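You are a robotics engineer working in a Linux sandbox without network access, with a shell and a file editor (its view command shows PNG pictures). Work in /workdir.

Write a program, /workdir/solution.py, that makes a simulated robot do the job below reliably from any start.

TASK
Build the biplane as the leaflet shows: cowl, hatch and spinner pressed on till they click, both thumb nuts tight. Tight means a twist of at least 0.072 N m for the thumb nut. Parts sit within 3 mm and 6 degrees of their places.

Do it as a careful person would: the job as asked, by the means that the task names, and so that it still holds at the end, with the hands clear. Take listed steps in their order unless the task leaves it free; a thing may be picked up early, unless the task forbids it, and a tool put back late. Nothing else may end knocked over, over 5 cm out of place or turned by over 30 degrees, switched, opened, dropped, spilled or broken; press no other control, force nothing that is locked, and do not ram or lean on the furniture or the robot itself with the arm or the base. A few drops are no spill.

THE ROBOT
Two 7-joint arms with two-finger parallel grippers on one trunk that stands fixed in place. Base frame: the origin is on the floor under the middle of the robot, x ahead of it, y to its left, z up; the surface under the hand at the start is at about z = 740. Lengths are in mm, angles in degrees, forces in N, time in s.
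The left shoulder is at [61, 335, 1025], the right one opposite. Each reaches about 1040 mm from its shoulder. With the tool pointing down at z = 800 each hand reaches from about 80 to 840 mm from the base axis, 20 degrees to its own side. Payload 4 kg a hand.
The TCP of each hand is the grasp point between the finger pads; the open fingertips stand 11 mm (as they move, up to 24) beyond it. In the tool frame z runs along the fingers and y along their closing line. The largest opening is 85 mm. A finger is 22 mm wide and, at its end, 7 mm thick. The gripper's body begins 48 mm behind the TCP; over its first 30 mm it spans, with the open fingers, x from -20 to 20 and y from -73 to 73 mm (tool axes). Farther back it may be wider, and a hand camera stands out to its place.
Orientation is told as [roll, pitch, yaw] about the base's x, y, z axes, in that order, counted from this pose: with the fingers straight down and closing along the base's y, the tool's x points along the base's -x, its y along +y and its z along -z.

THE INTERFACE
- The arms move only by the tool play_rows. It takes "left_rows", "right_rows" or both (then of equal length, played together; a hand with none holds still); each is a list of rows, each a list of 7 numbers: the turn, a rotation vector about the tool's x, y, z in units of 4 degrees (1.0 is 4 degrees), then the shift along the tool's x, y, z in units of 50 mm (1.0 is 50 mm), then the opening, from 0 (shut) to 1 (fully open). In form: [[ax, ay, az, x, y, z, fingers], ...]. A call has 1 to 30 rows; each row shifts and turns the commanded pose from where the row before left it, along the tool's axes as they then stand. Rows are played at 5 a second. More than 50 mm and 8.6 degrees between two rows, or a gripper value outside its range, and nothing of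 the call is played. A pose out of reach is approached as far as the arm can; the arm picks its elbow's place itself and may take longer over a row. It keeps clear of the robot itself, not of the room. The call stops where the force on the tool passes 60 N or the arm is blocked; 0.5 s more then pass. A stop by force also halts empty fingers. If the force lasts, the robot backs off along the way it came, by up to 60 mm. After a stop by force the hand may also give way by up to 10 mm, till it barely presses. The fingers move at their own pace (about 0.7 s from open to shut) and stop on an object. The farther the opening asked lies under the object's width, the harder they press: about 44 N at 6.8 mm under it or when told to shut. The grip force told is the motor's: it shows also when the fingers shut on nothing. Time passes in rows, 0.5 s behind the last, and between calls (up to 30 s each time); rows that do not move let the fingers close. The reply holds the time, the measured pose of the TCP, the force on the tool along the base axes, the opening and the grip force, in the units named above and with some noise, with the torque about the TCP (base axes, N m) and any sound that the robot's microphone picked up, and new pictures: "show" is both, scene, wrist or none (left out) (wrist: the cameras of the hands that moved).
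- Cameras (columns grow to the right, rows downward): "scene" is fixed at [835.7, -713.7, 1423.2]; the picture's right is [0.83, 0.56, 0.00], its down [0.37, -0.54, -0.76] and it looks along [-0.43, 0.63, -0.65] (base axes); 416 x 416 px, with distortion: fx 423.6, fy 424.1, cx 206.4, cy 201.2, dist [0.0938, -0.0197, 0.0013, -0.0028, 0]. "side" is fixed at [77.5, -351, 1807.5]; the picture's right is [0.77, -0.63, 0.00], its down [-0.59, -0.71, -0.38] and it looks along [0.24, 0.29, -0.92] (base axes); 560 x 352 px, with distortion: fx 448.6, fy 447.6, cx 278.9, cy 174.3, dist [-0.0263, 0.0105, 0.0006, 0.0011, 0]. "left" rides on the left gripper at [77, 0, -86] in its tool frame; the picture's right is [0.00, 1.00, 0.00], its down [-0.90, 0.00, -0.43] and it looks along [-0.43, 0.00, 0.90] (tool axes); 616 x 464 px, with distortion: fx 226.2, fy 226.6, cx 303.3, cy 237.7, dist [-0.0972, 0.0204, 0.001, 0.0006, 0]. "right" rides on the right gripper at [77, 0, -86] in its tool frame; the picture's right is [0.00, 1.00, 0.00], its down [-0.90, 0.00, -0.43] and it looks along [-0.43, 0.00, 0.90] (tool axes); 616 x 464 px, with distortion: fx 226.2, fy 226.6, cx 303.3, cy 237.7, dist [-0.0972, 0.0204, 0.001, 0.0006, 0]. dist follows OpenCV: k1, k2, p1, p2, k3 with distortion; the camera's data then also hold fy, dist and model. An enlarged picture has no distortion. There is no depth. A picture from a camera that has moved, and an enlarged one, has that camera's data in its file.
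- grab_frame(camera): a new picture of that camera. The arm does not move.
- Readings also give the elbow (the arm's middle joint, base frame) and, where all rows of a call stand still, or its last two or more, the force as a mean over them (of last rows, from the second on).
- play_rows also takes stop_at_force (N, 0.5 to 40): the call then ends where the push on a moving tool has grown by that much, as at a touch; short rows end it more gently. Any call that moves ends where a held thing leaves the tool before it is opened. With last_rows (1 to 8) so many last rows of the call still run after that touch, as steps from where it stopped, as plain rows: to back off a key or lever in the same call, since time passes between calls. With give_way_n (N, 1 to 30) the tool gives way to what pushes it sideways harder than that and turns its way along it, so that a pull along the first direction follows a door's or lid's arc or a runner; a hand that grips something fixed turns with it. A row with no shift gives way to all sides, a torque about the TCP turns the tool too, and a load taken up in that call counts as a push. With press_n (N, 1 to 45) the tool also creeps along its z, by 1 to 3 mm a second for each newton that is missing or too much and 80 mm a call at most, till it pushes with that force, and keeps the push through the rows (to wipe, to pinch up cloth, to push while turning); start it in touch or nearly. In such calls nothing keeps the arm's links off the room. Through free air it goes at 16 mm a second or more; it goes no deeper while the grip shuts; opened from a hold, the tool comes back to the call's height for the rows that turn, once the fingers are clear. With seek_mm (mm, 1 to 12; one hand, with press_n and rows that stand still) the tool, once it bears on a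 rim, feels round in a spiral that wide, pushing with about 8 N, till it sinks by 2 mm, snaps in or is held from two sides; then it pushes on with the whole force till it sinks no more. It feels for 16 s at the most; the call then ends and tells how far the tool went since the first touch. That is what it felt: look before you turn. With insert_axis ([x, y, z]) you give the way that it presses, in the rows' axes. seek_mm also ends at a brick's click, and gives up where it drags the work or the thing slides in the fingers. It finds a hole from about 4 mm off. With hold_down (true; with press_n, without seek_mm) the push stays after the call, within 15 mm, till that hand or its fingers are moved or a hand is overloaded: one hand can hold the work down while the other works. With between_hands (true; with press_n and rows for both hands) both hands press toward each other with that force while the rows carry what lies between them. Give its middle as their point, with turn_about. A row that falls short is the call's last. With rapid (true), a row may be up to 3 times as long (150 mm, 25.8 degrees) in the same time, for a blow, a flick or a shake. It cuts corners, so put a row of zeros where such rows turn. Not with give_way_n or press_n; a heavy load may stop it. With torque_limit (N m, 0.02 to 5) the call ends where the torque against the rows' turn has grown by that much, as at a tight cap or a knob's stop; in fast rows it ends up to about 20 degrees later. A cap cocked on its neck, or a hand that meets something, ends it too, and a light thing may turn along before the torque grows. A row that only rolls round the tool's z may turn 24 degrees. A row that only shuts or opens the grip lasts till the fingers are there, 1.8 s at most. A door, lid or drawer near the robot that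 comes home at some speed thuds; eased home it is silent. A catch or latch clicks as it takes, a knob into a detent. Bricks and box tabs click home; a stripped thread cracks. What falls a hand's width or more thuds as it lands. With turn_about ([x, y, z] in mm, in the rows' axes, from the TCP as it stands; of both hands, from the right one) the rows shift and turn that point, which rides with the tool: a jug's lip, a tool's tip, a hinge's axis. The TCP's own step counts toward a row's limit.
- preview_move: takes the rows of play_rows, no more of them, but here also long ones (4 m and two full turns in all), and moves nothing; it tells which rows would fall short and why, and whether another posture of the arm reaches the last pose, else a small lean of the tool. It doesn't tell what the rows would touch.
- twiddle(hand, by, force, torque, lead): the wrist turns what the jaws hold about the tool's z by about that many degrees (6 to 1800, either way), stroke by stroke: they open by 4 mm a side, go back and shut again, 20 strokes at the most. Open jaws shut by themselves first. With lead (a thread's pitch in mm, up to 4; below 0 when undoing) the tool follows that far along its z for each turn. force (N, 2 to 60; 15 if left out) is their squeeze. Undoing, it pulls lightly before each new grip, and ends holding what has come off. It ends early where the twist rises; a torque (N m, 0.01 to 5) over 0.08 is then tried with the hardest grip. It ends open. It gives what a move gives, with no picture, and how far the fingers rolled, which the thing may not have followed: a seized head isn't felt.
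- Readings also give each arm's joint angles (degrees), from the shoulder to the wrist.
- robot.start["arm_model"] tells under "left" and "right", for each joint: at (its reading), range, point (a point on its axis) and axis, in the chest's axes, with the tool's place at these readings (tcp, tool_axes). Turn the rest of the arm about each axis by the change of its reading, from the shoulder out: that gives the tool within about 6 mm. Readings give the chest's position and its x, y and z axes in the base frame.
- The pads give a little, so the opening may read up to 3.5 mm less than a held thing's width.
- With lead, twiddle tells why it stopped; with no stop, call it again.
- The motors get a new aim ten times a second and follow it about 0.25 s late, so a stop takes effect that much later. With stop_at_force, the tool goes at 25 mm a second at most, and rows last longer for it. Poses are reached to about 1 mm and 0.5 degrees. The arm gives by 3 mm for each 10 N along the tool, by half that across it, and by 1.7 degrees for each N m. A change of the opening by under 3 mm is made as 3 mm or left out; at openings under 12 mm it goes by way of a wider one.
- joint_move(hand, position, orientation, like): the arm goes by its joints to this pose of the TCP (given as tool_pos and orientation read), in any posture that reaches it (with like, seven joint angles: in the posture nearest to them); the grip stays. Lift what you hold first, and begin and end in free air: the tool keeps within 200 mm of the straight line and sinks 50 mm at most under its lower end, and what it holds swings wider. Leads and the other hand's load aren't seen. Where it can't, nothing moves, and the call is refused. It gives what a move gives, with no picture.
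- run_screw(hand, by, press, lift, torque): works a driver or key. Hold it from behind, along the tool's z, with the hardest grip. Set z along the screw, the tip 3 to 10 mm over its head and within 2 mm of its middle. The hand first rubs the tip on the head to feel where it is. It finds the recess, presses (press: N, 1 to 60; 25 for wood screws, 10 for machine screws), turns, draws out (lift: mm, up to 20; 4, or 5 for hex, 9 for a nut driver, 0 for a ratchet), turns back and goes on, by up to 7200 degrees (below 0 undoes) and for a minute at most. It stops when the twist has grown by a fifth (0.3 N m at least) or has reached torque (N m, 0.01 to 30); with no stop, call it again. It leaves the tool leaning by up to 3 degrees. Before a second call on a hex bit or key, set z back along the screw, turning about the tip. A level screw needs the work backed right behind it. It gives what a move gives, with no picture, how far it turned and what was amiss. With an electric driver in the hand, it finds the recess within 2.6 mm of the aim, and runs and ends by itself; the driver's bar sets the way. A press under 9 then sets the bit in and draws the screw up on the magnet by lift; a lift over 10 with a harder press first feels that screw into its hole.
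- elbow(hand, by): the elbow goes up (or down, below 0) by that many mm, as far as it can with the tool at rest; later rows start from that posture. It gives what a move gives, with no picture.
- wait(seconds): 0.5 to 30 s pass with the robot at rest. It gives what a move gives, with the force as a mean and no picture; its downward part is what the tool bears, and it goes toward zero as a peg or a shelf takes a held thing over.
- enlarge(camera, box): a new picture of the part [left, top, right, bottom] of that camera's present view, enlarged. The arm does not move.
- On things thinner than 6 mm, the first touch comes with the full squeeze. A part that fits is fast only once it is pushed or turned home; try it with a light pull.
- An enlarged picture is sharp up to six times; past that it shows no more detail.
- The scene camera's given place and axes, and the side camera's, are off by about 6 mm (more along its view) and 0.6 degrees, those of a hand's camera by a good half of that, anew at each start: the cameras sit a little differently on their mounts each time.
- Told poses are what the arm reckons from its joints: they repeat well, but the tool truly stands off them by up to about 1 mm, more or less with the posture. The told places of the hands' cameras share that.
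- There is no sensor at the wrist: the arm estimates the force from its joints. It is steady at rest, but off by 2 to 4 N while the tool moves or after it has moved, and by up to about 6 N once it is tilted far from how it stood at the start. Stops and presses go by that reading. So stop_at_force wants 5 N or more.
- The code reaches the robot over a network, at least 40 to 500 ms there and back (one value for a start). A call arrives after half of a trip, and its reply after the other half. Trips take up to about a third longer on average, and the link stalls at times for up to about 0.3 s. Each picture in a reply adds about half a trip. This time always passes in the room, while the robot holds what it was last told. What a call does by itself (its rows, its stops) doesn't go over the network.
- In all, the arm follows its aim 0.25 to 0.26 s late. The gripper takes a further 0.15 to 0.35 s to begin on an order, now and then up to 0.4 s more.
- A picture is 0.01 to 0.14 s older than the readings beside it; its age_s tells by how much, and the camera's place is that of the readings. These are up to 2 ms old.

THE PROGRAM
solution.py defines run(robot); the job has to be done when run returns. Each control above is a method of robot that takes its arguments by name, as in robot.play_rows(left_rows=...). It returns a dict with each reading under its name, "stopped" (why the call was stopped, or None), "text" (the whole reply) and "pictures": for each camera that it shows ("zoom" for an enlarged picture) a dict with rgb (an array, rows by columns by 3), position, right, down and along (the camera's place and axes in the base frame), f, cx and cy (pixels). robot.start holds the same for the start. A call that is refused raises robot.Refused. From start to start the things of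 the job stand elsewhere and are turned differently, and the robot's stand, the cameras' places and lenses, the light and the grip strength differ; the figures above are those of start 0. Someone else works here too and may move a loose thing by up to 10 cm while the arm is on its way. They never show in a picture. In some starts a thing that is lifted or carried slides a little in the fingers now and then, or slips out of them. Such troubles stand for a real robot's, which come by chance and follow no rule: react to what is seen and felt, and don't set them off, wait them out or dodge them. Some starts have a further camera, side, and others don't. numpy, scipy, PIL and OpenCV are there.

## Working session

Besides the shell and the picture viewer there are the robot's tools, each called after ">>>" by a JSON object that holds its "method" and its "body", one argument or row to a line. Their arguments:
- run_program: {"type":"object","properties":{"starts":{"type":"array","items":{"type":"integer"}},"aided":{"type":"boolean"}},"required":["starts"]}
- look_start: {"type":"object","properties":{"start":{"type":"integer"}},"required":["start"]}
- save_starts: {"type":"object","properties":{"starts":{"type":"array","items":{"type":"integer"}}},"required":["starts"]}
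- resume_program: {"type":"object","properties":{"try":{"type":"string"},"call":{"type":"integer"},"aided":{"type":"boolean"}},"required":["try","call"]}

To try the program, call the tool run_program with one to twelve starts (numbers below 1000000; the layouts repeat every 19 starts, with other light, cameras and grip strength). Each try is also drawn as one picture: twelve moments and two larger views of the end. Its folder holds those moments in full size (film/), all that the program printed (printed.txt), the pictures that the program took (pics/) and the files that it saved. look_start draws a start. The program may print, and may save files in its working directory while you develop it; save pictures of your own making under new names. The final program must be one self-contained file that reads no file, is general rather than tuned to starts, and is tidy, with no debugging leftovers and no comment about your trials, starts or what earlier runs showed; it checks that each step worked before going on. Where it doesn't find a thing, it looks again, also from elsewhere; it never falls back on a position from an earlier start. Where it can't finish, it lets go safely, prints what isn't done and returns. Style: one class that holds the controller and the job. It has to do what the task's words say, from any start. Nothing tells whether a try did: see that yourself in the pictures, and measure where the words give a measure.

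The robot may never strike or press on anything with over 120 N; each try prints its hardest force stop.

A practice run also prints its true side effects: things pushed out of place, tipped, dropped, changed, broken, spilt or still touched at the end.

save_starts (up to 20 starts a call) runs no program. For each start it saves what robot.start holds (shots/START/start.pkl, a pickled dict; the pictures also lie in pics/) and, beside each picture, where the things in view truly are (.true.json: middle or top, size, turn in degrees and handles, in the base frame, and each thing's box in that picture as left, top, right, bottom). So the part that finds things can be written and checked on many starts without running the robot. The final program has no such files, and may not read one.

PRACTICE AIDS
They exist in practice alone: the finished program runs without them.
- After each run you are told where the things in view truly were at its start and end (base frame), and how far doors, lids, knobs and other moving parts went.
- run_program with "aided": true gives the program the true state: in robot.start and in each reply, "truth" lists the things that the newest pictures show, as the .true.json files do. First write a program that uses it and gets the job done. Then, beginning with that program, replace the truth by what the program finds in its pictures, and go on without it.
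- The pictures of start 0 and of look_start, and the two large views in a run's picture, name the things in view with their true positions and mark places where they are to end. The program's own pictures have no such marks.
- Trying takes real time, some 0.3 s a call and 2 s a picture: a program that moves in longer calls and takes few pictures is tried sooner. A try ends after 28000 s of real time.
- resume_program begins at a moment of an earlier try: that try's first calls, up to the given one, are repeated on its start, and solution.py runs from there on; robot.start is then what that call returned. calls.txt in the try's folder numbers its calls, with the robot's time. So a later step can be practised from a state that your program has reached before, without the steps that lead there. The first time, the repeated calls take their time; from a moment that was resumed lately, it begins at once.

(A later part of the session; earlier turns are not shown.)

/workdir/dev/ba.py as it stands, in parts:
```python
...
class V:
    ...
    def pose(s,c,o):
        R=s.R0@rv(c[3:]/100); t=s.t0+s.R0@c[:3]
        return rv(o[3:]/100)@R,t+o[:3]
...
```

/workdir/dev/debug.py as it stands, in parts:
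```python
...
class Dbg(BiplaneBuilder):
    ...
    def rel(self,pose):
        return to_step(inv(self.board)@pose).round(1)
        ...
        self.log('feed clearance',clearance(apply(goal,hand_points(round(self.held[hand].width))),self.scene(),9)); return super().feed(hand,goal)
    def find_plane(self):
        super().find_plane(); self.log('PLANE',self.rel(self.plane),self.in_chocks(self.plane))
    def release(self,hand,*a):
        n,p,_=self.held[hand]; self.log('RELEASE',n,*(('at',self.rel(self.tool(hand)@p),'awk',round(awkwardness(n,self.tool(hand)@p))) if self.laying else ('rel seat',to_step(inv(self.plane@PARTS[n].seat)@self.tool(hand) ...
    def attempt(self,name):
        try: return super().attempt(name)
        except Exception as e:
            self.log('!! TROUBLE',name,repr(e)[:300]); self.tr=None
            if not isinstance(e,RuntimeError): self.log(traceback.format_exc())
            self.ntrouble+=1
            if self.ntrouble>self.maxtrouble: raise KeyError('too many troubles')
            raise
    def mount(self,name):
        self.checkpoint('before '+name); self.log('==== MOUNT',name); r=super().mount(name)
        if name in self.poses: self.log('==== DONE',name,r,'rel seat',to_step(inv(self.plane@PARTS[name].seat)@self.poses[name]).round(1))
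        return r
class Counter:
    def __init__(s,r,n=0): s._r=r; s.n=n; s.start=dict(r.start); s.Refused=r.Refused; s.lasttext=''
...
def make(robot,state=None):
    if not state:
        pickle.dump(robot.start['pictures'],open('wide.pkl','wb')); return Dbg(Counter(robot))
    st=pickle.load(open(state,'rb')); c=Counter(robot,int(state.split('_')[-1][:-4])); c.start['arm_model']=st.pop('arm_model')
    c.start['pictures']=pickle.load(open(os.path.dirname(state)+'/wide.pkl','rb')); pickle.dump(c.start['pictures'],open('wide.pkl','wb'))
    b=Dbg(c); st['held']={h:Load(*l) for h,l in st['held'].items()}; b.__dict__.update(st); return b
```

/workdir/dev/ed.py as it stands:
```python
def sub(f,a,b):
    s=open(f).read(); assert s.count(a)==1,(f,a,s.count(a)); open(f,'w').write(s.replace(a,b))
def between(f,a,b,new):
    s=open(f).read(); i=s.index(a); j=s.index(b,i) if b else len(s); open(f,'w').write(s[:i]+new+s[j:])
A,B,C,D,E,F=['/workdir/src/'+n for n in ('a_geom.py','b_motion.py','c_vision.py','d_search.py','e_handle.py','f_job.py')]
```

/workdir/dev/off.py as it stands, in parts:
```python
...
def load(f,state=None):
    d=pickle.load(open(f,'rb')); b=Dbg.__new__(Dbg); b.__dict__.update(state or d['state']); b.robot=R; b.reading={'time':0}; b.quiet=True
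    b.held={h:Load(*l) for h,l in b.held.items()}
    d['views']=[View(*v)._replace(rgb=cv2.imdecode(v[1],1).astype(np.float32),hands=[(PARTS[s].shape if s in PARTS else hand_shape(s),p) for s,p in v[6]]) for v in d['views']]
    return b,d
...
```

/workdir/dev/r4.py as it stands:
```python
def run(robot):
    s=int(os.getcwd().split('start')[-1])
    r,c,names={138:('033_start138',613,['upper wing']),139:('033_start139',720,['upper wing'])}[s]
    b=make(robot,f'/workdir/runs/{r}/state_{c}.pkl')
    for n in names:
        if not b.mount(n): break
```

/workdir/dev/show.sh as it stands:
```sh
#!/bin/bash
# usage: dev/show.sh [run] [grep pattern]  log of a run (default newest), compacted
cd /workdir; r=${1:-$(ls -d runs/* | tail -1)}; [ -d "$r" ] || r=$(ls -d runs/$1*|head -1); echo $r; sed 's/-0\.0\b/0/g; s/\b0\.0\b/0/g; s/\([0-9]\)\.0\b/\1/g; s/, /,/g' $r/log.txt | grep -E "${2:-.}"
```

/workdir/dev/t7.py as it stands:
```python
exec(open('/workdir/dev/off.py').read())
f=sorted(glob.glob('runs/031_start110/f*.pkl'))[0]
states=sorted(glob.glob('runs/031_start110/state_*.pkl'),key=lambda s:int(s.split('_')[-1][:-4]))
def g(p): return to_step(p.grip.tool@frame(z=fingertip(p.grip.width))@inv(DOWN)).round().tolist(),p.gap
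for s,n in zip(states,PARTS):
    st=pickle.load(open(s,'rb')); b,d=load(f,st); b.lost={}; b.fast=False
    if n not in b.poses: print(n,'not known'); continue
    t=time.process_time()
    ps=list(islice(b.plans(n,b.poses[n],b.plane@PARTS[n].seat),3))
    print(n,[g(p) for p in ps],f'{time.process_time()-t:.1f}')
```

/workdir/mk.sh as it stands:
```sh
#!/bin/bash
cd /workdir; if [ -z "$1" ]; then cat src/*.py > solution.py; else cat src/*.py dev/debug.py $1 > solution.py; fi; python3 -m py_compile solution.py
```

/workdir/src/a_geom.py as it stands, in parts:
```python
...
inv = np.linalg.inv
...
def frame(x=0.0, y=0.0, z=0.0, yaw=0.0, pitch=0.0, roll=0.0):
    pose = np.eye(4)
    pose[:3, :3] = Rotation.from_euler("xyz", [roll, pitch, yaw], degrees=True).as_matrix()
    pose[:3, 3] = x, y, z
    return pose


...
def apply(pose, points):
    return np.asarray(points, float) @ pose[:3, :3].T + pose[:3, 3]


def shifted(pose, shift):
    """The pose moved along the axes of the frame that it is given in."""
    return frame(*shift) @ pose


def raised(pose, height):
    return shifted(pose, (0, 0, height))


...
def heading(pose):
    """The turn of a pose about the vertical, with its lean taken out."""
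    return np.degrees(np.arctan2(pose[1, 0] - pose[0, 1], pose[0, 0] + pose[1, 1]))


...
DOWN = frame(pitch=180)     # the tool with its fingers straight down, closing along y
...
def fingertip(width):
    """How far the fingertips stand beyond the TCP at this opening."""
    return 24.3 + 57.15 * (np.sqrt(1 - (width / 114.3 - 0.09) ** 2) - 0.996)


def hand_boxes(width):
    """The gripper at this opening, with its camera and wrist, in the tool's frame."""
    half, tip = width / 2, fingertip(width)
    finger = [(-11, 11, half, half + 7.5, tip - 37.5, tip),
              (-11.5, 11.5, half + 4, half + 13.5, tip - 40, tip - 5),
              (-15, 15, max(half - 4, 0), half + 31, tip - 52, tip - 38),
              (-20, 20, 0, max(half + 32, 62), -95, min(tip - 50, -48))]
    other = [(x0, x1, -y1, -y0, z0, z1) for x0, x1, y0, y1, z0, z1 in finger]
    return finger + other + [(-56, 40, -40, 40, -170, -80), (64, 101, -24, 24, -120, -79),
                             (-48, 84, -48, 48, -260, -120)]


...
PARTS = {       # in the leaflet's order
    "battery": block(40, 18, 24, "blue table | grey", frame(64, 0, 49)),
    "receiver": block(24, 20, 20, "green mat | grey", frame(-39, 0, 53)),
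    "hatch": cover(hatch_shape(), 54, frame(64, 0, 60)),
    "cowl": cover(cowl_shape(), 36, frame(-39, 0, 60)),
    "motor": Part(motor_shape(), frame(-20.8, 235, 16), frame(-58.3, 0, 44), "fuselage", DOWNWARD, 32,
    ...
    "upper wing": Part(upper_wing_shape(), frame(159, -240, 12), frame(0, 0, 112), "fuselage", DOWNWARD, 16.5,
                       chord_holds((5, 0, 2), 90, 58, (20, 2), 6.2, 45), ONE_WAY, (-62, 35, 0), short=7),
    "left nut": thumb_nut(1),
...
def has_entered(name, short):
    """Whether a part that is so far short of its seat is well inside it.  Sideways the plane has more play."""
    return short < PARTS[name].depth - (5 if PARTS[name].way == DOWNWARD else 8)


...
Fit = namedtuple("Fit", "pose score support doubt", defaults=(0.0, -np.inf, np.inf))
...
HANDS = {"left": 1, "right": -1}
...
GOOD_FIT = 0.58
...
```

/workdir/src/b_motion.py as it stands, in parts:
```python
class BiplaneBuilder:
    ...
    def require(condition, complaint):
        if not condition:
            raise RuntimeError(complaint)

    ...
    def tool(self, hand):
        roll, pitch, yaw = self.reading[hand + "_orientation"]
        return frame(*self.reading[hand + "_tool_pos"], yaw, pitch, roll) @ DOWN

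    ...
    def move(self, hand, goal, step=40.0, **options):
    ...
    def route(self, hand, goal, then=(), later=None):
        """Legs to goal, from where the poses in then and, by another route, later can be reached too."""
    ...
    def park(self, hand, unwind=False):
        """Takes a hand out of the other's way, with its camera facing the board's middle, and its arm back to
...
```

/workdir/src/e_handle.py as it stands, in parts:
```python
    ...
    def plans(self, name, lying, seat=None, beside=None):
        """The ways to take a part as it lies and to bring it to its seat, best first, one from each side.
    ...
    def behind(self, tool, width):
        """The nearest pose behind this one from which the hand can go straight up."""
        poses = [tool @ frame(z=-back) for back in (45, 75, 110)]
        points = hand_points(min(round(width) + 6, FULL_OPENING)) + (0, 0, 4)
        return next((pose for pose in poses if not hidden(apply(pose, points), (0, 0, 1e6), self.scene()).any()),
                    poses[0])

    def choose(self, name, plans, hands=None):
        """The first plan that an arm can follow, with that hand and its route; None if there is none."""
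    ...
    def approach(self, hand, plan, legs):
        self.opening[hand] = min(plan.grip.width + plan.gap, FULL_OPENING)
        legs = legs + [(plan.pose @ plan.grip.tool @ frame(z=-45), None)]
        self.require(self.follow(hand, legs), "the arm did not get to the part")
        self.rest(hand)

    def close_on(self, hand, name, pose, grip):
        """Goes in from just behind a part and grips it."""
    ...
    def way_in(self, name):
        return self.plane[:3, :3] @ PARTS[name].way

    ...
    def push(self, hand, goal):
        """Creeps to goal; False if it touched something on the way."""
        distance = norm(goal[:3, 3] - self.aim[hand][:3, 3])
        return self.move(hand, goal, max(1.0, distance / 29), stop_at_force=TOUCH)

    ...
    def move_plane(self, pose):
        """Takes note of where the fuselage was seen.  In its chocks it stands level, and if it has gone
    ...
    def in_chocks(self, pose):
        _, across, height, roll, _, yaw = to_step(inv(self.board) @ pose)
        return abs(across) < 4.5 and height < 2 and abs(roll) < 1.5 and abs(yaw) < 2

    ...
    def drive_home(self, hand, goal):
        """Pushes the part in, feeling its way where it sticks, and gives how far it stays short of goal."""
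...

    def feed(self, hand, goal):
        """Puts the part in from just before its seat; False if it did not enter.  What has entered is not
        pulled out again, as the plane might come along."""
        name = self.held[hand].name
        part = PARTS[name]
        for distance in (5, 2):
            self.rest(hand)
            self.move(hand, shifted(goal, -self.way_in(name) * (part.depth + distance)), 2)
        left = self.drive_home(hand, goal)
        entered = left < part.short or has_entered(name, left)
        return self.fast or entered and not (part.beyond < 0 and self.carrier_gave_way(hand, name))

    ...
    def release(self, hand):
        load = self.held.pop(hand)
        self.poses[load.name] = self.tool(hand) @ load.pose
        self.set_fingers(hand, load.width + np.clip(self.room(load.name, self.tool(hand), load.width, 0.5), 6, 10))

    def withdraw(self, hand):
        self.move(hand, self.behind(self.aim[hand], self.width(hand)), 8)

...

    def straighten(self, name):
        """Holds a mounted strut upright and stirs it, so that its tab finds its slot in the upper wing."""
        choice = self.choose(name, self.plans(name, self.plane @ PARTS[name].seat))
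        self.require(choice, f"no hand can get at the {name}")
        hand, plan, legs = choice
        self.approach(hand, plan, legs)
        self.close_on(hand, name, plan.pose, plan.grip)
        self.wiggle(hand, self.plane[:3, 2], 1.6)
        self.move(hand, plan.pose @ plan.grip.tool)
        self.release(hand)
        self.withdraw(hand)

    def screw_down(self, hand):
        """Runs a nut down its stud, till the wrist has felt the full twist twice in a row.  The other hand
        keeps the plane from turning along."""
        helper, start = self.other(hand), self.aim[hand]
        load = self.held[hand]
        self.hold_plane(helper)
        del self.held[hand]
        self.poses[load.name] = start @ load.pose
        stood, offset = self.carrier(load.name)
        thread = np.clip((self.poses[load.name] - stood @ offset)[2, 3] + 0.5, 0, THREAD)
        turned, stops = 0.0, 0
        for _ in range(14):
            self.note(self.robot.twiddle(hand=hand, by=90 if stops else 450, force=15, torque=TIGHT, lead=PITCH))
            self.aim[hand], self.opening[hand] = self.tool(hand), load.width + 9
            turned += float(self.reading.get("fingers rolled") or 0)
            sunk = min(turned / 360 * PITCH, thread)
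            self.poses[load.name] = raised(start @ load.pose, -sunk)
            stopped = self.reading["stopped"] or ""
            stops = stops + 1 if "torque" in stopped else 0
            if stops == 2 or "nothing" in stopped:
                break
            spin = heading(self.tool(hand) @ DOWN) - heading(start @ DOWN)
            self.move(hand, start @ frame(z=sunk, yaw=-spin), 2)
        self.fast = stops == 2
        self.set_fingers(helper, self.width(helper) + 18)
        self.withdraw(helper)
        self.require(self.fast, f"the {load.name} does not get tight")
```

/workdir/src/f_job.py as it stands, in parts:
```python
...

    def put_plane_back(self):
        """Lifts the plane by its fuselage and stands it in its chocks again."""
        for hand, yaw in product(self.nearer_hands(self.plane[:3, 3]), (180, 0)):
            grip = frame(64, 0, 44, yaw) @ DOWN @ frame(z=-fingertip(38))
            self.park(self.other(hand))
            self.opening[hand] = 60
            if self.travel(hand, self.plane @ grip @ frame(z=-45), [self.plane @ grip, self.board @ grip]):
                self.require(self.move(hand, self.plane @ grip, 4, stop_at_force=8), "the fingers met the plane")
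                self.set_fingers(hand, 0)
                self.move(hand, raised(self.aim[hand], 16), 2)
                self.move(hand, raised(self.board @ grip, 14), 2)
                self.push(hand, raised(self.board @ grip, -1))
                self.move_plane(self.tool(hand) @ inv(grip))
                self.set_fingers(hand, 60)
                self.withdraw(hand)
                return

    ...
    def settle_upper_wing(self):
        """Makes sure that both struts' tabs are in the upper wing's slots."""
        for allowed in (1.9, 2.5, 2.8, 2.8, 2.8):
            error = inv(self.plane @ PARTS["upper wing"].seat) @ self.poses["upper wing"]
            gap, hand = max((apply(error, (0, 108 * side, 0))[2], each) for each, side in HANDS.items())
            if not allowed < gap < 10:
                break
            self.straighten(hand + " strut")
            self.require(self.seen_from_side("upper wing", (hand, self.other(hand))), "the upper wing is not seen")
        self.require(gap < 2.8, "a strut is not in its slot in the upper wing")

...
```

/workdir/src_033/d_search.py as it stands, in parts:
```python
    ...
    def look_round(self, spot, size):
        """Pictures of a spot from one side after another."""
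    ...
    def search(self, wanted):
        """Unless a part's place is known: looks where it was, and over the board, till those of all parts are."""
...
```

View /tmp/m.jpg

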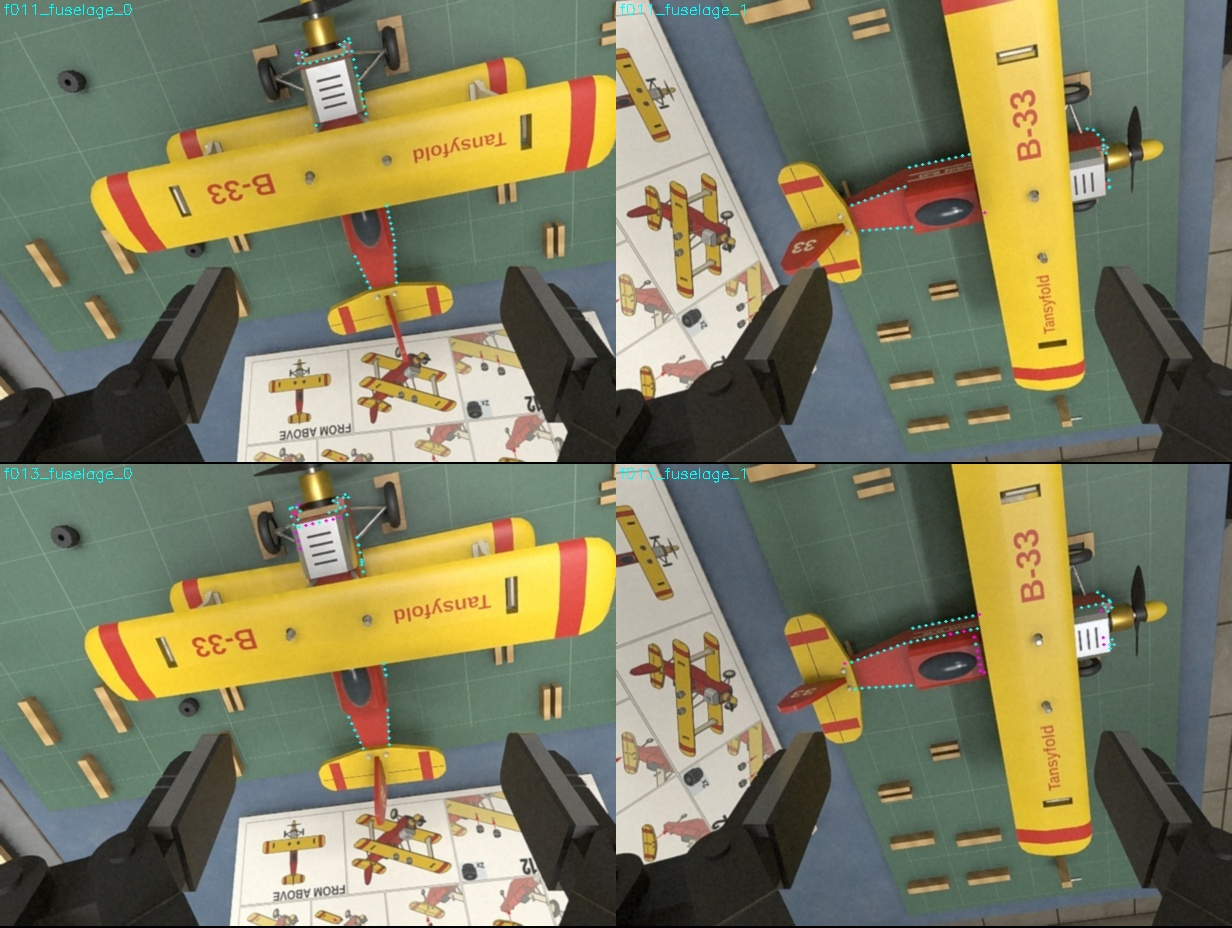

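```bash
cd /workdir && python3 - <<'EOF'
exec(open('/workdir/dev/ed.py').read())
sub(A,"(-15, 15, max(half - 4, 0), half + 31, tip - 52, tip - 38),","(-15, 15, max(half - 4, 0), half + 31, -50, tip - 38),")
sub(A,"(-20, 20, 0, max(half + 32, 62), -95, min(tip - 50, -48))]","(-20, 20, 0, max(half + 32, 62), -95, -48)]")
between(F,"    def find_plane(","    def put_plane_back(",'''    def find_plane(self):
        """Looks where the plane stands after a mishap: in its chocks, or else about where it was."""
        views = list(islice(self.look_round(apply(self.plane, (50, 0, 70)), 240), 2))
        guesses = [(self.board, (3, 3, 0.4, 0.3, 0.3, 1))]
        guesses += [(self.plane @ frame(yaw=yaw), (6, 6, 2, 3, 1, 4)) for yaw in (0, -10, 10, -20, 20)]
        best = Fit(self.plane)
        for guess, spread in guesses if views else ():
            self.move_plane(guess)
            fit = self.fit(views, "fuselage", guess, spread)
            fit = self.fit(views, "fuselage", fit.pose, np.divide(spread, 2))
            if fit.score > max(GOOD_FIT, best.score + 0.03):
                best = fit
            if best.score > 0.9:
                break
        self.move_plane(best.pose)

''')
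EOF
cat > /tmp/t.py <<'EOF'
exec(open('/workdir/dev/off.py').read())
import time
b,d=load('runs/036_start139/f009_upperwing.pkl'); b.poses['upper wing']=d['pose']
for n in ('left strut','right strut'):
  t=time.time()
  for p in islice(b.plans(n,b.plane@PARTS[n].seat),5): 
    T=p.pose@p.grip.tool
    print(n,b.rel(T@frame(z=fingertip(p.grip.width)))[:3],T[:3,2].round(2),T[:3,0].round(2),p.grip.width,p.gap,round(time.time()-t,1),(inv(T)@b.behind(T,p.grip.width+p.gap))[2,3].round())
for f in ('f011','f013'):
  b,d=load(f'runs/036_start139/{f}_fuselage.pkl'); b.look_round=lambda *a:iter(d['views']); b.quiet=True; b.log=print; b.find_plane()
EOF
python3 /tmp/t.py; python3 dev/t7.py | cut -c1-170 | tail -22
```

```text
left strut [  7.5 109.7  77.2] [ 0.87  0.   -0.5 ] [0.5  0.   0.87] 4 16 2.9 -75.0
left strut [  7.5 109.7  77.2] [ 0.87  0.   -0.5 ] [-0.5  -0.   -0.87] 4 16 3.2 -75.0
left strut [ -7.5 109.6  72.8] [-0.87 -0.   -0.5 ] [-0.5  -0.    0.87] 4 16 4.0 -75.0
left strut [ -7.5 109.6  72.8] [-0.87 -0.   -0.5 ] [ 0.5   0.   -0.87] 4 16 4.3 -45.0
left strut [ -1.3 109.4  55.3] [ 0.   -0.87 -0.5 ] [ 0.   -0.5   0.87] 18 16 5.8 -75.0
right strut [   9.3 -106.3   77.2] [ 0.87  0.   -0.5 ] [0.5  0.   0.87] 4 16 2.4 -75.0
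right strut [   9.3 -106.3   77.2] [ 0.87  0.   -0.5 ] [-0.5  -0.   -0.87] 4 16 2.7 -75.0
right strut [  -5.7 -106.4   72.8] [-0.87 -0.   -0.5 ] [-0.5  -0.    0.87] 4 16 3.4 -75.0
right strut [  -5.7 -106.4   72.8] [-0.87 -0.   -0.5 ] [ 0.5   0.   -0.87] 4 16 3.7 -45.0
right strut [   0.5 -106.2   55.3] [-0.    0.87 -0.5 ] [ 0.   -0.5  -0.87] 18 16 5.1 -75.0
PLANE [ 0.1 -0.1  1.6 -3.3  0.3  1.1] False
PLANE [ 0.4  4.9  0.6  0.5 -0.3 -0.2] False
battery not known
receiver [([0.0, 0.0, 11.0, 0.0, 0.0, 0.0], 16), ([0.0, 0.0, 11.0, 0.0, 0.0, 180.0], 16), ([-1.0, 0.0, 15.0, 0.0, -15.0, 0.0], 16)] 1.8
hatch [([0.0, 0.0, 2.0, 0.0, 0.0, 0.0], 16), ([0.0, 0.0, 2.0, 0.0, 0.0, 180.0], 16), ([0.0, 0.0, 5.0, 0.0, -15.0, 0.0], 16)] 0.7
cowl [([0.0, 0.0, 2.0, 0.0, 0.0, 0.0], 16), ([0.0, 0.0, 2.0, 0.0, 0.0, 180.0], 16), ([0.0, 0.0, 5.0, 0.0, -15.0, 0.0], 16)] 0.5
motor [([-21.0, 0.0, -6.0, 0.0, 0.0, 0.0], 16), ([-19.0, 0.0, -6.0, 0.0, -15.0, 0.0], 16), ([-27.0, 0.0, -5.0, 0.0, 15.0, 0.0], 16)] 0.6
propeller [([-4.0, 0.0, -7.0, 0.0, 0.0, 0.0], 16), ([-6.0, 0.0, -7.0, 0.0, 15.0, 0.0], 16), ([-2.0, 0.0, -7.0, 0.0, -15.0, 0.0], 16)] 0.2
spinner [([-12.0, 0.0, -6.0, 0.0, 0.0, 0.0], 16), ([-12.0, -0.0, 6.0, -180.0, 0.0, 0.0], 16), ([-12.0, -0.0, 6.0, -180.0, 0.0, 0.0], 16)] 0.2
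tailplane [([15.0, 0.0, 1.0, 0.0, 0.0, 90.0], 16), ([15.0, 0.0, 1.0, -0.0, -0.0, -90.0], 16), ([15.0, -25.0, 1.0, -12.0, 12.0, 89.0], 16)] 0.7
fin [([5.0, 0.0, 18.0, 0.0, 0.0, 0.0], 16), ([3.0, 0.0, 18.0, 0.0, 15.0, 0.0], 16), ([7.0, 0.0, 18.0, 0.0, -15.0, 0.0], 16)] 0.5
left wing [([5.0, 68.0, -4.0, 0.0, 0.0, -90.0], 16), ([5.0, 66.0, -4.0, -12.0, -12.0, -89.0], 16), ([5.0, 65.0, -3.0, -24.0, -24.0, -88.0], 16)] 0.8
right wing [([5.0, -68.0, -4.0, 0.0, 0.0, 90.0], 10), ([5.0, -67.0, -2.0, 12.0, -12.0, 89.0], 10), ([5.0, -63.0, -4.0, -0.0, -0.0, -90.0], 10)] 0.9
left strut [([0.0, 0.0, 42.0, 0.0, 0.0, 0.0], 16), ([0.0, 0.0, 42.0, 0.0, 0.0, 180.0], 16), ([-3.0, 0.0, 42.0, 0.0, 15.0, 0.0], 16)] 0.8
right strut [([0.0, 0.0, 42.0, 0.0, 0.0, 0.0], 16), ([0.0, 0.0, 42.0, 0.0, 0.0, 180.0], 16), ([-3.0, 0.0, 42.0, 0.0, 15.0, 0.0], 16)] 0.8
upper wing [([5.0, 0.0, -4.0, 0.0, 0.0, 90.0], 16), ([5.0, -2.0, -4.0, -12.0, 12.0, 89.0], 16), ([5.0, 2.0, -4.0, 12.0, -12.0, 89.0], 16)] 0.7
left nut [([0.0, 0.0, 4.0, 0.0, 0.0, 0.0], 16), ([0.0, 0.0, 4.0, 0.0, 0.0, 180.0], 16), ([0.0, 0.0, 4.0, 0.0, 0.0, 0.0], 16)] 0.3
right nut [([0.0, 0.0, 4.0, 0.0, 0.0, 0.0], 16), ([0.0, 0.0, 4.0, 0.0, 0.0, 180.0], 16), ([0.0, 0.0, 4.0, 0.0, 0.0, 0.0], 16)] 0.3
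```

```bash
cd /workdir && python3 - <<'EOF'
exec(open('/workdir/dev/ed.py').read())
sub(F,'''                self.move(hand, raised(self.aim[hand], 16), 2)
                self.move(hand, raised(self.board @ grip, 14), 2)
                self.push(hand, raised(self.board @ grip, -1))
                self.move_plane(self.tool(hand) @ inv(grip))
''','''                for goal in (raised(self.aim[hand], 16), raised(self.board @ grip, 14), self.board @ grip):
                    self.move(hand, goal, 1.5)
                self.move_plane(self.board)
''')
sub(E,"abs(across) < 4.5 and height < 2","abs(across) < 6 and height < 2")
EOF
./mk.sh dev/r4.py
```

```text
(no output)
```

>>> {"method": "resume_program", "body": {
  "try": "033_start139",
  "call": 720
}}

```text
start 139: the program ran to its end; ended at 3705 s after 1130 calls; force stops 0; side effects: none; picture: runs/037_start139/film.png
truly, at the start (base frame, mm): lower wing middle [643.0, 331.0, 768.0], turned -90.0 degrees; lower wing middle [563.0, -261.0, 768.0], turned -90.0 degrees; wing strut middle [576.0, 170.0, 799.0], turned -90.0 degrees; wing strut middle [576.0, -100.0, 799.0], turned -90.0 degrees; upper wing middle [643.0, -205.0, 768.0], turned -90.0 degrees; tailplane middle [564.0, 340.0, 766.0], turned -90.0 degrees; tail fin middle [646.0, 214.0, 781.0], turned -90.0 degrees; micro receiver middle [484.0, 351.0, 762.0], turned -180.0 degrees; two-cell battery middle [495.0, -244.0, 764.0], turned 165.0 degrees; nose motor middle [437.0, 270.0, 768.0], turned -90.0 degrees; small propeller middle [459.0, 370.0, 782.0], turned -90.0 degrees; thumb nut middle [531.0, -132.0, 758.0], turned 178.0 degrees; thumb nut middle [577.0, -146.0, 758.0], turned 142.0 degrees; top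 cowl middle [338.0, -45.0, 761.0], turned 53.0 degrees; canopy hatch middle [366.0, -197.0, 766.0], turned -116.0 degrees; spinner cone middle [419.0, -305.0, 781.0], turned -90.0 degrees
truly, at the end (base frame, mm): lower wing middle [485.0, 116.0, 778.0], turned -90.0 degrees; lower wing middle [484.0, -41.0, 779.0], turned -90.0 degrees; wing strut middle [480.0, 150.0, 820.0], turned -90.0 degrees; wing strut middle [479.0, -73.0, 822.0], turned -90.0 degrees; upper wing middle [485.0, 35.0, 869.0], turned -91.0 degrees; tailplane middle [643.0, 36.0, 814.0], turned -90.0 degrees; tail fin middle [648.0, 36.0, 834.0], turned -90.0 degrees; nose motor middle [400.0, 35.0, 796.0], turned -90.0 degrees; small propeller middle [388.0, 35.0, 795.0], turned -90.0 degrees; thumb nut middle [399.0, -184.0, 758.0], turned 179.0 degrees; thumb nut middle [577.0, -146.0, 758.0], turned 142.0 degrees; top cowl middle [441.0, 36.0, 821.0], turned 90.0 degrees; canopy hatch middle [544.0, 36.0, 826.0], turned 90.0 degrees; spinner cone middle [375.0, 35.0, 795.0], turned -90.0 degrees; biplane fuselage middle [537.0, 36.0, 816.0], turned -90.0 degrees; biplane board middle [508.0, 35.0, 764.0], turned -90.0 degrees
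upper wing: a strut is not in its slot in the upper wing
upper wing: a strut is not in its slot in the upper wing
upper wing: a strut is not in its slot in the upper wing
upper wing: a strut is not in its slot in the upper wing
upper wing: a strut is not in its slot in the upper wing
upper wing: a strut is not in its slot in the upper wing
upper wing: a strut is not in its slot in the upper wing
upper wing: a strut is not in its slot in the upper wing
```

```bash
cd /workdir; dev/show.sh | cut -c1-200 | tail -n +14 | head -70
```

```text
[1297s c747] RELEASE upper wing rel seat [0.1,0.5,1.7,-0.1,-0.2,0.1]
[1298s c748] fingers right 68.1 -> 68.2 0.1
[1302s c752] fit6 fuselage 0.98 doubt 0.48 d [-0.3,0.4,0.1,0,-0.1,0.1]
[1302s c752] fit7 fuselage 0.87 doubt 0.59 d [-0.3,1.2,-0.7,0,0.1,0.2]
[1302s c752] fit8 fuselage 0.87 doubt 0.57 d [-0.1,0.8,-0.8,0,0.1,0.1]
[1302s c752] fit9 upper wing 0.99 doubt 0.07 d [0.1,0.6,4,0.1,0,-0.2]
[1302s c752] STRAIGHTEN left strut
[1315s c761] PLAN left strut left grip [0,0,22,-47,47,81] gap 16 from [-1.2,109.9,33,0,0,0.5] lean 60 to None 9.0s
[1336s c767] fingers left 0 -> 17.9 24
[1341s c768] wiggle 1.6 [-0.3,0.4,0.8] [0,0,0]
[1342s c769] RELEASE left strut rel seat [-0.7,0.4,-0.2,0.1,0,-0.2]
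[1344s c770] fingers left 27.9 -> 28.1 0
[1358s c774] watch True [3,168,224] [0.1,-21.7,-89.7]
[1359s c776] fit10 fuselage 0.90 doubt 0.40 d [0.5,1.1,-0.2,0.1,0,0.1]
[1359s c776] fit11 upper wing 0.99 doubt 0.26 d [-0.9,0.4,3.7,0,0,0.1]
[1359s c776] STRAIGHTEN left strut
[1359s c783] PLAN left strut left grip [0,0,22,-47,47,81] gap 16 from [-0.9,111.1,33,0,0,0.5] lean 60 to None 8.8s
[1387s c789] fingers left 0 -> 17.9 24
[1393s c790] wiggle 1.6 [-0.3,0.3,1.1] [-1,-1,-1]
[1394s c791] RELEASE left strut rel seat [-0.4,0.1,0,-0.2,0,-0.2]
[1396s c792] fingers left 27.9 -> 28.1 0
[1409s c796] watch True [2,169,223] [0,-21.9,-90]
[1410s c798] fit12 fuselage 0.91 doubt 0.40 d [0.1,-0.1,-0.1,0,0,-0.1]
[1410s c798] fit13 upper wing 0.99 doubt 0.26 d [0.1,0,3.8,0.1,0,-0.4]
[1410s c798] STRAIGHTEN left strut
[1410s c805] PLAN left strut left grip [0,0,22,-47,47,81] gap 16 from [-0.6,111,33,0,0,0.4] lean 60 to None 7.1s
[1436s c811] fingers left 0 -> 17.9 24.1
[1442s c812] wiggle 1.6 [-0.3,-0.8,0.5] [-2,-1,-1]
[1443s c813] RELEASE left strut rel seat [-0.4,-0.7,-0.2,-0.2,0.1,0]
[1444s c814] fingers left 27.9 -> 28.1 0.1
[1458s c818] watch True [4,168,223] [-0.1,-22,-89.5]
[1459s c820] fit14 fuselage 0.90 doubt 0.40 d [0,-0.2,-0.1,0,0,-0.2]
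[1459s c820] fit15 upper wing 0.99 doubt 0.26 d [-0.4,-0.1,3.8,0.1,0,-0.1]
[1459s c820] STRAIGHTEN left strut
[1459s c827] PLAN left strut left grip [0,0,22,-47,47,81] gap 16 from [-0.2,110.9,33,0,0,0.2] lean 60 to None 8.0s
[1486s c833] fingers left 0 -> 17.9 23.6
[1491s c834] wiggle 1.6 [0.2,-0.4,0.9] [-2,1,0]
[1492s c835] RELEASE left strut rel seat [0.1,-0.3,-0.1,0.1,0,-0.2]
[1494s c836] fingers left 27.9 -> 28.1 0
[1508s c840] watch True [4,168,223] [-0.1,-22.1,-90.3]
[1509s c842] fit16 fuselage 0.88 doubt 0.40 d [0.3,-0.6,-0.1,0,0,-0.1]
[1509s c842] fit17 upper wing 0.99 doubt 0.26 d [-0.2,-0.1,3.7,0.1,0,-0.2]
[1509s c842] STRAIGHTEN left strut
[1509s c849] PLAN left strut left grip [0,0,22,-47,47,81] gap 16 from [0.2,110.3,33,0,0,0.1] lean 60 to None 8.7s
[1537s c855] fingers left 0 -> 17.9 23.6
[1542s c856] wiggle 1.6 [0.5,-0.3,1.3] [0,0,1]
[1543s c857] RELEASE left strut rel seat [0.6,-0.3,0.5,0.1,-0.1,0]
[1545s c858] fingers left 27.9 -> 28.1 0
[1558s c862] watch True [5,167,223] [-0.1,-21.9,-90.1]
[1559s c864] fit18 fuselage 0.95 doubt 0.40 d [-0.1,0.1,-0.1,0,0.1,-0.1]
[1559s c864] fit19 upper wing 0.99 doubt 0.26 d [-0.2,0.1,3.6,0.1,-0.1,-0.1]
[1559s c864] !! TROUBLE upper wing RuntimeError('a strut is not in its slot in the upper wing')
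[1579s c875] fit20 fuselage 0.93 doubt 0.19 d [-0.7,2.2,-0.3,0,0,0.1]
[1579s c875] fit21 fuselage 0.92 doubt 0.15 d [0,0,-0.1,0,0,0]
[1579s c875] PLANE [-0.6,2.2,0,0,0,0.1] True
[1579s c877] PLAN upper wing left grip [5,0,-4,0,0,90] gap 16 from [0.2,2.5,115.4,0.1,0,-0.1] lean 0 to [-0.6,2.2,112,0,0,0.1] 0.3s
[1583s c880] fit22 upper wing 1.00 doubt 0.10 d [0.2,0,0.6,-0.2,0,0]
[1589s c883] fingers left 0 -> 58.1 23.1
[1589s c883] way out [0,0,20]
[1598s c889] watch True [-127,-113,249] [-0.2,-22,64.7]
[1600s c892] fit23 fuselage 0.94 doubt 0.16 d [0.7,-0.2,0.1,-0.2,-0.2,0.1]
[1600s c892] fit24 fuselage 0.95 doubt 0.29 d [0.2,-1.6,-0.1,0.2,0.2,-0.1]
[1600s c892] fit25 fuselage 0.97 doubt 0.29 d [-0.5,-1.3,-0.2,0.2,0.3,-0.2]
[1600s c892] fit26 upper wing 0.98 doubt 0.07 d [0.4,0.6,0.9,0.2,0.4,0]
[1602s c893] feed clearance 9
[1615s c900] push stopped left [-0.3,-0.5,-5.3] dF [-2,-1,2] w 58.1
[1616s c901] RELEASE upper wing rel seat [-0.1,0.6,1.4,-0.2,-0.6,0]
[1618s c902] fingers left 68.1 -> 68.6 0.1
[1621s c906] fit27 fuselage 0.76 doubt 0.54 d [-0.2,0.1,0,-0.1,-0.1,0.1]
[1621s c906] fit28 fuselage 0.95 doubt 0.44 d [-0.7,-0.7,-0.5,0.1,0.1,-0.2]
```

```bash
cd /workdir && for s in 133 134 136 137 138 139 140 141 142 151; do echo -n "$s: "; dev/show.sh runs/033_start$s "DONE (left|right) (wing|strut)" | tail -n +2 | sed 's/.*DONE //; s/True rel seat//' | tr '\n' ' '; echo; done; dev/show.sh runs/037_start139 "STRAIGH|PLAN|fit.* upper|TROUBLE|RELEASE" | cut -c1-150 | tail -n +28 | head -40
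```

```text
133: left wing  [1.4,-0.3,0.3,-1.2,-0.4,0] right wing  [-0.4,-1.4,0.3,1.6,0,0.2] left strut  [0.2,0,-3.7,-2.4,0.1,-3.8] 
134: left wing  [-1.3,-0.3,0.8,-1.2,-0.3,-0.5] right wing  [0.5,0.9,1,1.2,1.1,0.8] left strut  [0.9,-0.2,-2.3,-1.5,-0.2,0] right strut  [1.6,1,-1.7,1.4,-0.5,0.9] 
136: left wing  [0.2,-0.1,1,-0.6,-0.2,0] right wing  [-0.9,0.6,1.9,1.5,0.3,0.1] left strut  [0.7,-0.4,-1.7,-1.6,-0.3,0.2] right strut  [0.2,0.5,-1,1.2,-0.2,0.4] 
137: left wing  [-0.3,0.4,0.7,-1.8,-0.3,-0.1] right wing  [-0.5,-0.2,0.6,1,0.3,0.5] left strut  [-0.8,0.4,-3.1,-1.6,-0.2,0.4] right strut  [1.5,-0.2,-0.8,1.4,-0.2,0.8] 
138: left wing  [0.1,-0.3,0.8,-1.1,0.1,-0.1] right wing  [0.3,-2.4,0.6,1.5,-0.2,0.2] left strut  [1.1,-0.5,-2.3,-1.5,0,-0.3] right strut  [1,-2.6,-2.5,0,3,-179.7] 
139: left wing  [0.1,0.9,0.2,-1.4,-0.4,0.6] right wing  [-0.2,-1.1,0.4,1.8,0.4,-1.3] left strut  [-0.8,0.9,-2.2,-1.6,0.2,0.4] right strut  [-2,-1,-2.7,1.7,0.1,-1.3] 
140: left wing  [-0.4,0,1.3,-0.9,0.1,0.2] right wing  [0.4,0.3,0.6,1,-0.2,-0.3] left strut  [-0.3,0,-2.2,-1.5,0.2,0.5] right strut  [-0.3,0.4,-1,1.4,0,-0.1] 
141: left wing  [0.3,-0.9,1.5,-1.6,-1.2,-0.3] right wing  [-0.2,0.7,0.3,0.7,-0.9,-0.1] left strut  [0.8,-1,-1.7,-1.5,-0.1,-0.2] right strut  [0.6,0.5,-0.9,1.3,-0.2,0] 
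142: left wing  [-0.2,0.3,0.4,-1.1,0.3,0.3] right wing  [0.1,-0.1,0.9,1.5,-0.4,-0.3] left strut  [-0.4,0.2,-1.9,-1.7,0.2,0.6] right strut  [0,0,-1.2,1.5,0.2,-0.1] 
151: left wing  [-0.5,0.6,0.4,-1.8,-0.5,0.2] right wing  [-0.3,0.3,-0.1,1,-0.4,-0.3] left strut  [-1.2,0.3,-3.7,-1.5,0,0.4] right strut  [-0.2,0.3,-2.8,1.4,-0.1,-0.3] 
[1579s c875] PLANE [-0.6,2.2,0,0,0,0.1] True
[1579s c877] PLAN upper wing left grip [5,0,-4,0,0,90] gap 16 from [0.2,2.5,115.4,0.1,0,-0.1] lean 0 to [-0.6,2.2,112,0,0,0.1] 0.3s
[1583s c880] fit22 upper wing 1.00 doubt 0.10 d [0.2,0,0.6,-0.2,0,0]
[1600s c892] fit26 upper wing 0.98 doubt 0.07 d [0.4,0.6,0.9,0.2,0.4,0]
[1616s c901] RELEASE upper wing rel seat [-0.1,0.6,1.4,-0.2,-0.6,0]
[1621s c906] fit30 upper wing 1.00 doubt 0.06 d [0.5,0.6,4,0,-0.4,0]
[1621s c906] STRAIGHTEN right strut
[1635s c909] PLAN right strut right grip [9,0,44,-90,0,156] gap 16 from [0.9,-106.4,33,0,0,0.2] lean 60 to None 7.1s
[1658s c916] RELEASE right strut rel seat [0.2,-0.5,0.3,-0.2,0.2,0.1]
[1671s c925] fit32 upper wing 1.00 doubt 0.31 d [0.2,-0.6,1.4,1.5,0.1,0.2]
[1671s c925] STRAIGHTEN left strut
[1683s c934] PLAN left strut left grip [0,-3,27,-47,47,81] gap 16 from [0.1,109.7,33,0,0,0] lean 60 to None 8.2s
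[1708s c942] RELEASE left strut rel seat [-0.7,0.8,-0.4,0.1,0.1,-0.1]
[1724s c949] fit34 upper wing 0.97 doubt 0.26 d [0.3,-0.9,0.9,1.6,-0.1,0]
[1724s c949] STRAIGHTEN left strut
[1734s c960] PLAN left strut left grip [0,-3,27,-47,47,81] gap 16 from [0,110.8,33,0,0,-0.1] lean 60 to None 8.3s
[1767s c968] RELEASE left strut rel seat [0.1,-0.2,-0.4,-0.1,0.3,-0.2]
[1784s c975] fit36 upper wing 0.97 doubt 0.27 d [0,-0.7,1,1.6,-0.2,0.2]
[1784s c975] STRAIGHTEN left strut
[1784s c982] PLAN left strut left grip [0,-3,27,-47,47,81] gap 16 from [0.2,110.8,33,0,0,-0.1] lean 60 to None 9.6s
[1818s c990] RELEASE left strut rel seat [-0.2,0.1,-0.4,-0.1,-0.2,-0.1]
[1834s c997] fit38 upper wing 0.97 doubt 0.27 d [0.1,-0.7,1.2,1.6,-0.1,0.1]
[1834s c997] STRAIGHTEN left strut
[1834s c1004] PLAN left strut left grip [0,-3,27,-47,47,81] gap 16 from [0.1,110.6,33,0,0,-0.1] lean 60 to None 9.4s
[1869s c1012] RELEASE left strut rel seat [-0.1,-0.6,-0.4,-0.1,0,0.3]
[1886s c1019] fit40 upper wing 0.97 doubt 0.27 d [0.1,-0.8,1.1,1.7,-0.1,-0.1]
[1886s c1019] !! TROUBLE upper wing RuntimeError('a strut is not in its slot in the upper wing')
[1906s c1030] PLANE [-0.2,2.5,0,0,0,-0.1] True
[1915s c1034] fit44 upper wing 0.97 doubt 0.27 d [0.1,-0.6,1.2,1.7,-0.2,-0.1]
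[1915s c1034] STRAIGHTEN left strut
[1915s c1041] PLAN left strut left grip [0,-3,27,-47,47,81] gap 16 from [0.1,110.6,33,0,0,-0.1] lean 60 to None 7.8s
[1948s c1049] RELEASE left strut rel seat [-0.2,0.1,0.1,0.1,0,-0.2]
[1965s c1056] fit46 upper wing 0.97 doubt 0.27 d [0.1,-0.6,1.2,1.7,-0.2,-0.4]
[1965s c1056] STRAIGHTEN left strut
[1965s c1063] PLAN left strut left grip [0,-3,27,-47,47,81] gap 16 from [0,110.1,33,0,0,-0.1] lean 60 to None 8.8s
[1999s c1071] RELEASE left strut rel seat [0.2,-0.3,-0.2,-0.1,-0.2,-0.2]
[2016s c1078] fit48 upper wing 0.97 doubt 0.27 d [0,-0.7,1.2,1.7,-0.2,-0.2]
[2016s c1078] STRAIGHTEN left strut
[2016s c1085] PLAN left strut left grip [0,-3,27,-47,47,81] gap 16 from [0.5,110.6,33,0,0,-0.1] lean 60 to None 7.5s
[2048s c1093] RELEASE left strut rel seat [0.8,0.1,-0.4,-0.1,-0.2,-0.1]
```

```bash
cd /workdir && cat > dev/e9.py <<'EOF'
def run(robot):
    import re
    b=make(robot,'/workdir/runs/033_start139/state_720.pkl'); b.aim={h:b.tool(h) for h in HANDS}
    b.mounted.append('upper wing'); b.poses['upper wing']=b.plane@PARTS['upper wing'].seat
    for h in HANDS: b.park(h,True)
    b0=b.board.copy()
    for bx,by in ((380,-65),(380,35),(430,135),(480,35),(580,35)):
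        b.board=b.plane=frame(bx,by,752)
        for h,side in HANDS.items():
            out=[]
            for lean,flip in product((60,75,-60,-75),(0,180)):
                T=b.plane@frame(0,108*side,70,pitch=-lean)@frame(yaw=flip)@DOWN@frame(z=-20)
                ok=b.route(h,T@frame(z=-75),[T]); t=b.robot.lasttext
                m=re.search(r'row \d+: ([^;(]*)',t)
                out.append(f"{T[0,2]:+.2f}/{'up' if T[2,0]>0 else 'dn'}:"+('OK' if ok else (m[1].strip()[:11].replace('joint ','j') if m else t[:20])+('+P' if 'another posture' in t and 'no other' not in t else '')))
            print(bx,by,h,' '.join(out))
EOF
./mk.sh dev/e9.py
```

```text
(no output)
```

>>> {"method": "resume_program", "body": {
  "try": "033_start139",
  "call": 720
}}

```text
start 139: the program ran to its end; ended at 1296 s after 119 calls; force stops 0; side effects: none; picture: runs/038_start139/film.png
truly, at the start (base frame, mm): lower wing middle [643.0, 331.0, 768.0], turned -90.0 degrees; lower wing middle [563.0, -261.0, 768.0], turned -90.0 degrees; wing strut middle [576.0, 170.0, 799.0], turned -90.0 degrees; wing strut middle [576.0, -100.0, 799.0], turned -90.0 degrees; upper wing middle [643.0, -205.0, 768.0], turned -90.0 degrees; tailplane middle [564.0, 340.0, 766.0], turned -90.0 degrees; tail fin middle [646.0, 214.0, 781.0], turned -90.0 degrees; micro receiver middle [484.0, 351.0, 762.0], turned -180.0 degrees; two-cell battery middle [495.0, -244.0, 764.0], turned 165.0 degrees; nose motor middle [437.0, 270.0, 768.0], turned -90.0 degrees; small propeller middle [459.0, 370.0, 782.0], turned -90.0 degrees; thumb nut middle [531.0, -132.0, 758.0], turned 178.0 degrees; thumb nut middle [577.0, -146.0, 758.0], turned 142.0 degrees; top cowl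 middle [338.0, -45.0, 761.0], turned 53.0 degrees; canopy hatch middle [366.0, -197.0, 766.0], turned -116.0 degrees; spinner cone middle [419.0, -305.0, 781.0], turned -90.0 degrees
truly, at the end (base frame, mm): lower wing middle [483.0, 114.0, 779.0], turned -89.0 degrees; lower wing middle [483.0, -40.0, 779.0], turned -91.0 degrees; wing strut middle [477.0, 147.0, 822.0], turned -89.0 degrees; wing strut middle [477.0, -73.0, 822.0], turned -90.0 degrees; upper wing middle [643.0, -205.0, 768.0], turned -90.0 degrees; tailplane middle [642.0, 38.0, 814.0], turned -90.0 degrees; tail fin middle [647.0, 38.0, 834.0], turned -89.0 degrees; nose motor middle [400.0, 36.0, 796.0], turned -90.0 degrees; small propeller middle [388.0, 36.0, 795.0], turned -90.0 degrees; thumb nut middle [399.0, -184.0, 758.0], turned 179.0 degrees; thumb nut middle [577.0, -146.0, 758.0], turned 142.0 degrees; top cowl middle [440.0, 37.0, 821.0], turned 90.0 degrees; canopy hatch middle [543.0, 37.0, 826.0], turned 90.0 degrees; spinner cone middle [375.0, 36.0, 795.0], turned -90.0 degrees; trailing edge strip middle [730.0, -478.0, 755.0], turned 6.0 degrees; top spar middle [733.0, -530.0, 756.0], turned 0.0 degrees
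380 -65 left +0.87/dn:OK +0.87/up:the arm wou+P +0.97/dn:j4 at +P +0.97/up:the arm wou+P -0.87/up:j6, 7 +P -0.87/dn:j6 at +P -0.97/up:j6 at  -0.97/dn:j6 at 
380 -65 right +0.87/dn:j4 at  +0.87/up:j4 at  +0.97/dn:j4 at  +0.97/up:j4, 7  -0.87/up:j6 at +P -0.87/dn:j6 at +P -0.97/up:j6 at  -0.97/dn:j6 at 
380 35 left +0.87/dn:j4 at  +0.87/up:j4 at  +0.97/dn:j4 at  +0.97/up:j4, 7  -0.87/up:j6 at +P -0.87/dn:j6 at +P -0.97/up:j6 at  -0.97/dn:j6 at 
380 35 right +0.87/dn:OK +0.87/up:the arm wou+P +0.97/dn:j4 at +P +0.97/up:OK -0.87/up:j6 at +P -0.87/dn:j6 at +P -0.97/up:j6 at  -0.97/dn:j6 at 
430 135 left +0.87/dn:j4 at  +0.87/up:j4 at  +0.97/dn:j4 at  +0.97/up:j4 at  -0.87/up:j6 at +P -0.87/dn:j6 at +P -0.97/up:j6 at  -0.97/dn:j6 at 
430 135 right +0.87/dn:OK +0.87/up:OK +0.97/dn:OK +0.97/up:j6, 7 +P -0.87/up:j6 at  -0.87/dn:j6 at  -0.97/up:j6 at  -0.97/dn:j6 at 
480 35 left +0.87/dn:j4 at +P +0.87/up:j4 at +P +0.97/dn:j4 at +P +0.97/up:j4, 6,+P -0.87/up:j6 at  -0.87/dn:j6 at  -0.97/up:j6 at  -0.97/dn:j6 at 
480 35 right +0.87/dn:OK +0.87/up:OK +0.97/dn:OK +0.97/up:j7 at +P -0.87/up:j6 at  -0.87/dn:j6 at  -0.97/up:j6 at  -0.97/dn:j6 at 
580 35 left +0.87/dn:OK +0.87/up:OK +0.97/dn:j4 at +P +0.97/up:j4, 6 +P -0.87/up:j6 at  -0.87/dn:j6 at  -0.97/up:j6 at  -0.97/dn:j6 at 
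580 35 right +0.87/dn:OK +0.87/up:OK +0.97/dn:OK +0.97/up:OK -0.87/up:j6 at  -0.87/dn:j6 at  -0.97/up:j6 at  -0.97/dn:j6 at
```

```bash
cd /workdir && python3 - <<'EOF'
exec(open('/workdir/dev/ed.py').read())
sub(A,"ONE_WAY, (-62, 35, 0), short=7),","ONE_WAY, (-62, 35, 0)),")
between(E,"    def straighten(","    def screw_down(",'''    def straighten(self, hand):
        """Takes the strut on this side by its edges, pushes the lower wing home with it and leans it inward, so
        that its tab passes under its slot in the upper wing."""
        name = hand + " strut"
        plans = (plan for plan in self.plans(name, self.plane @ PARTS[name].seat) if plan.grip.width > 10)
        choice = self.choose(name, plans, [hand])
        self.require(choice, f"no hand can get at the {name}")
        _, plan, legs = choice
        self.approach(hand, plan, legs)
        self.close_on(hand, name, plan.pose, plan.grip)
        inward = self.way_in(hand + " wing")
        self.push(hand, shifted(self.aim[hand], inward * 7))
        foot = frame(*(self.tool(hand) @ self.held[hand].pose)[:3, 3] - inward, heading(self.plane))
        start = shifted(self.tool(hand), -inward)
        for lean in (0, 3.8, 1.5):
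            self.move(hand, foot @ frame(roll=HANDS[hand] * lean) @ inv(foot) @ start, 0.3)
        self.release(hand)
        self.withdraw(hand)

''')
sub(F,'self.straighten(hand + " strut")','self.straighten(hand)')
sub(E,'''    def feed(self, hand, goal):''','''    def lower_upper_wing(self, hand, goal):
        """Like drive_home.  As the lower wings droop, the struts lean outward; so once on its studs the wing
        goes down at one end after the other, each time drawn to that side."""
        left = self.drive_home(hand, raised(goal, 11)) + 11
        if has_entered("upper wing", left):
            seat = goal @ self.held[hand].pose
            for y, z, roll in ((2, 7, 0), (2, 4.3, -1.4), (-2, 4.3, -1.4), (-2, 1.5, 0), (0, 1, 0)):
                self.move(hand, seat @ frame(0, y, z, roll=roll) @ inv(seat) @ goal, 0.6)
        return left

    def feed(self, hand, goal):''')
sub(E,"        left = self.drive_home(hand, goal)\n        entered",'        left = (self.lower_upper_wing if name == "upper wing" else self.drive_home)(hand, goal)\n        entered')
EOF
cat > dev/r4.py <<'EOF'
def run(robot):
    b=make(robot,'/workdir/runs/033_start139/state_720.pkl'); b.maxtrouble=0
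    b.mount('upper wing')
EOF
./mk.sh dev/r4.py
```

```text
(no output)
```

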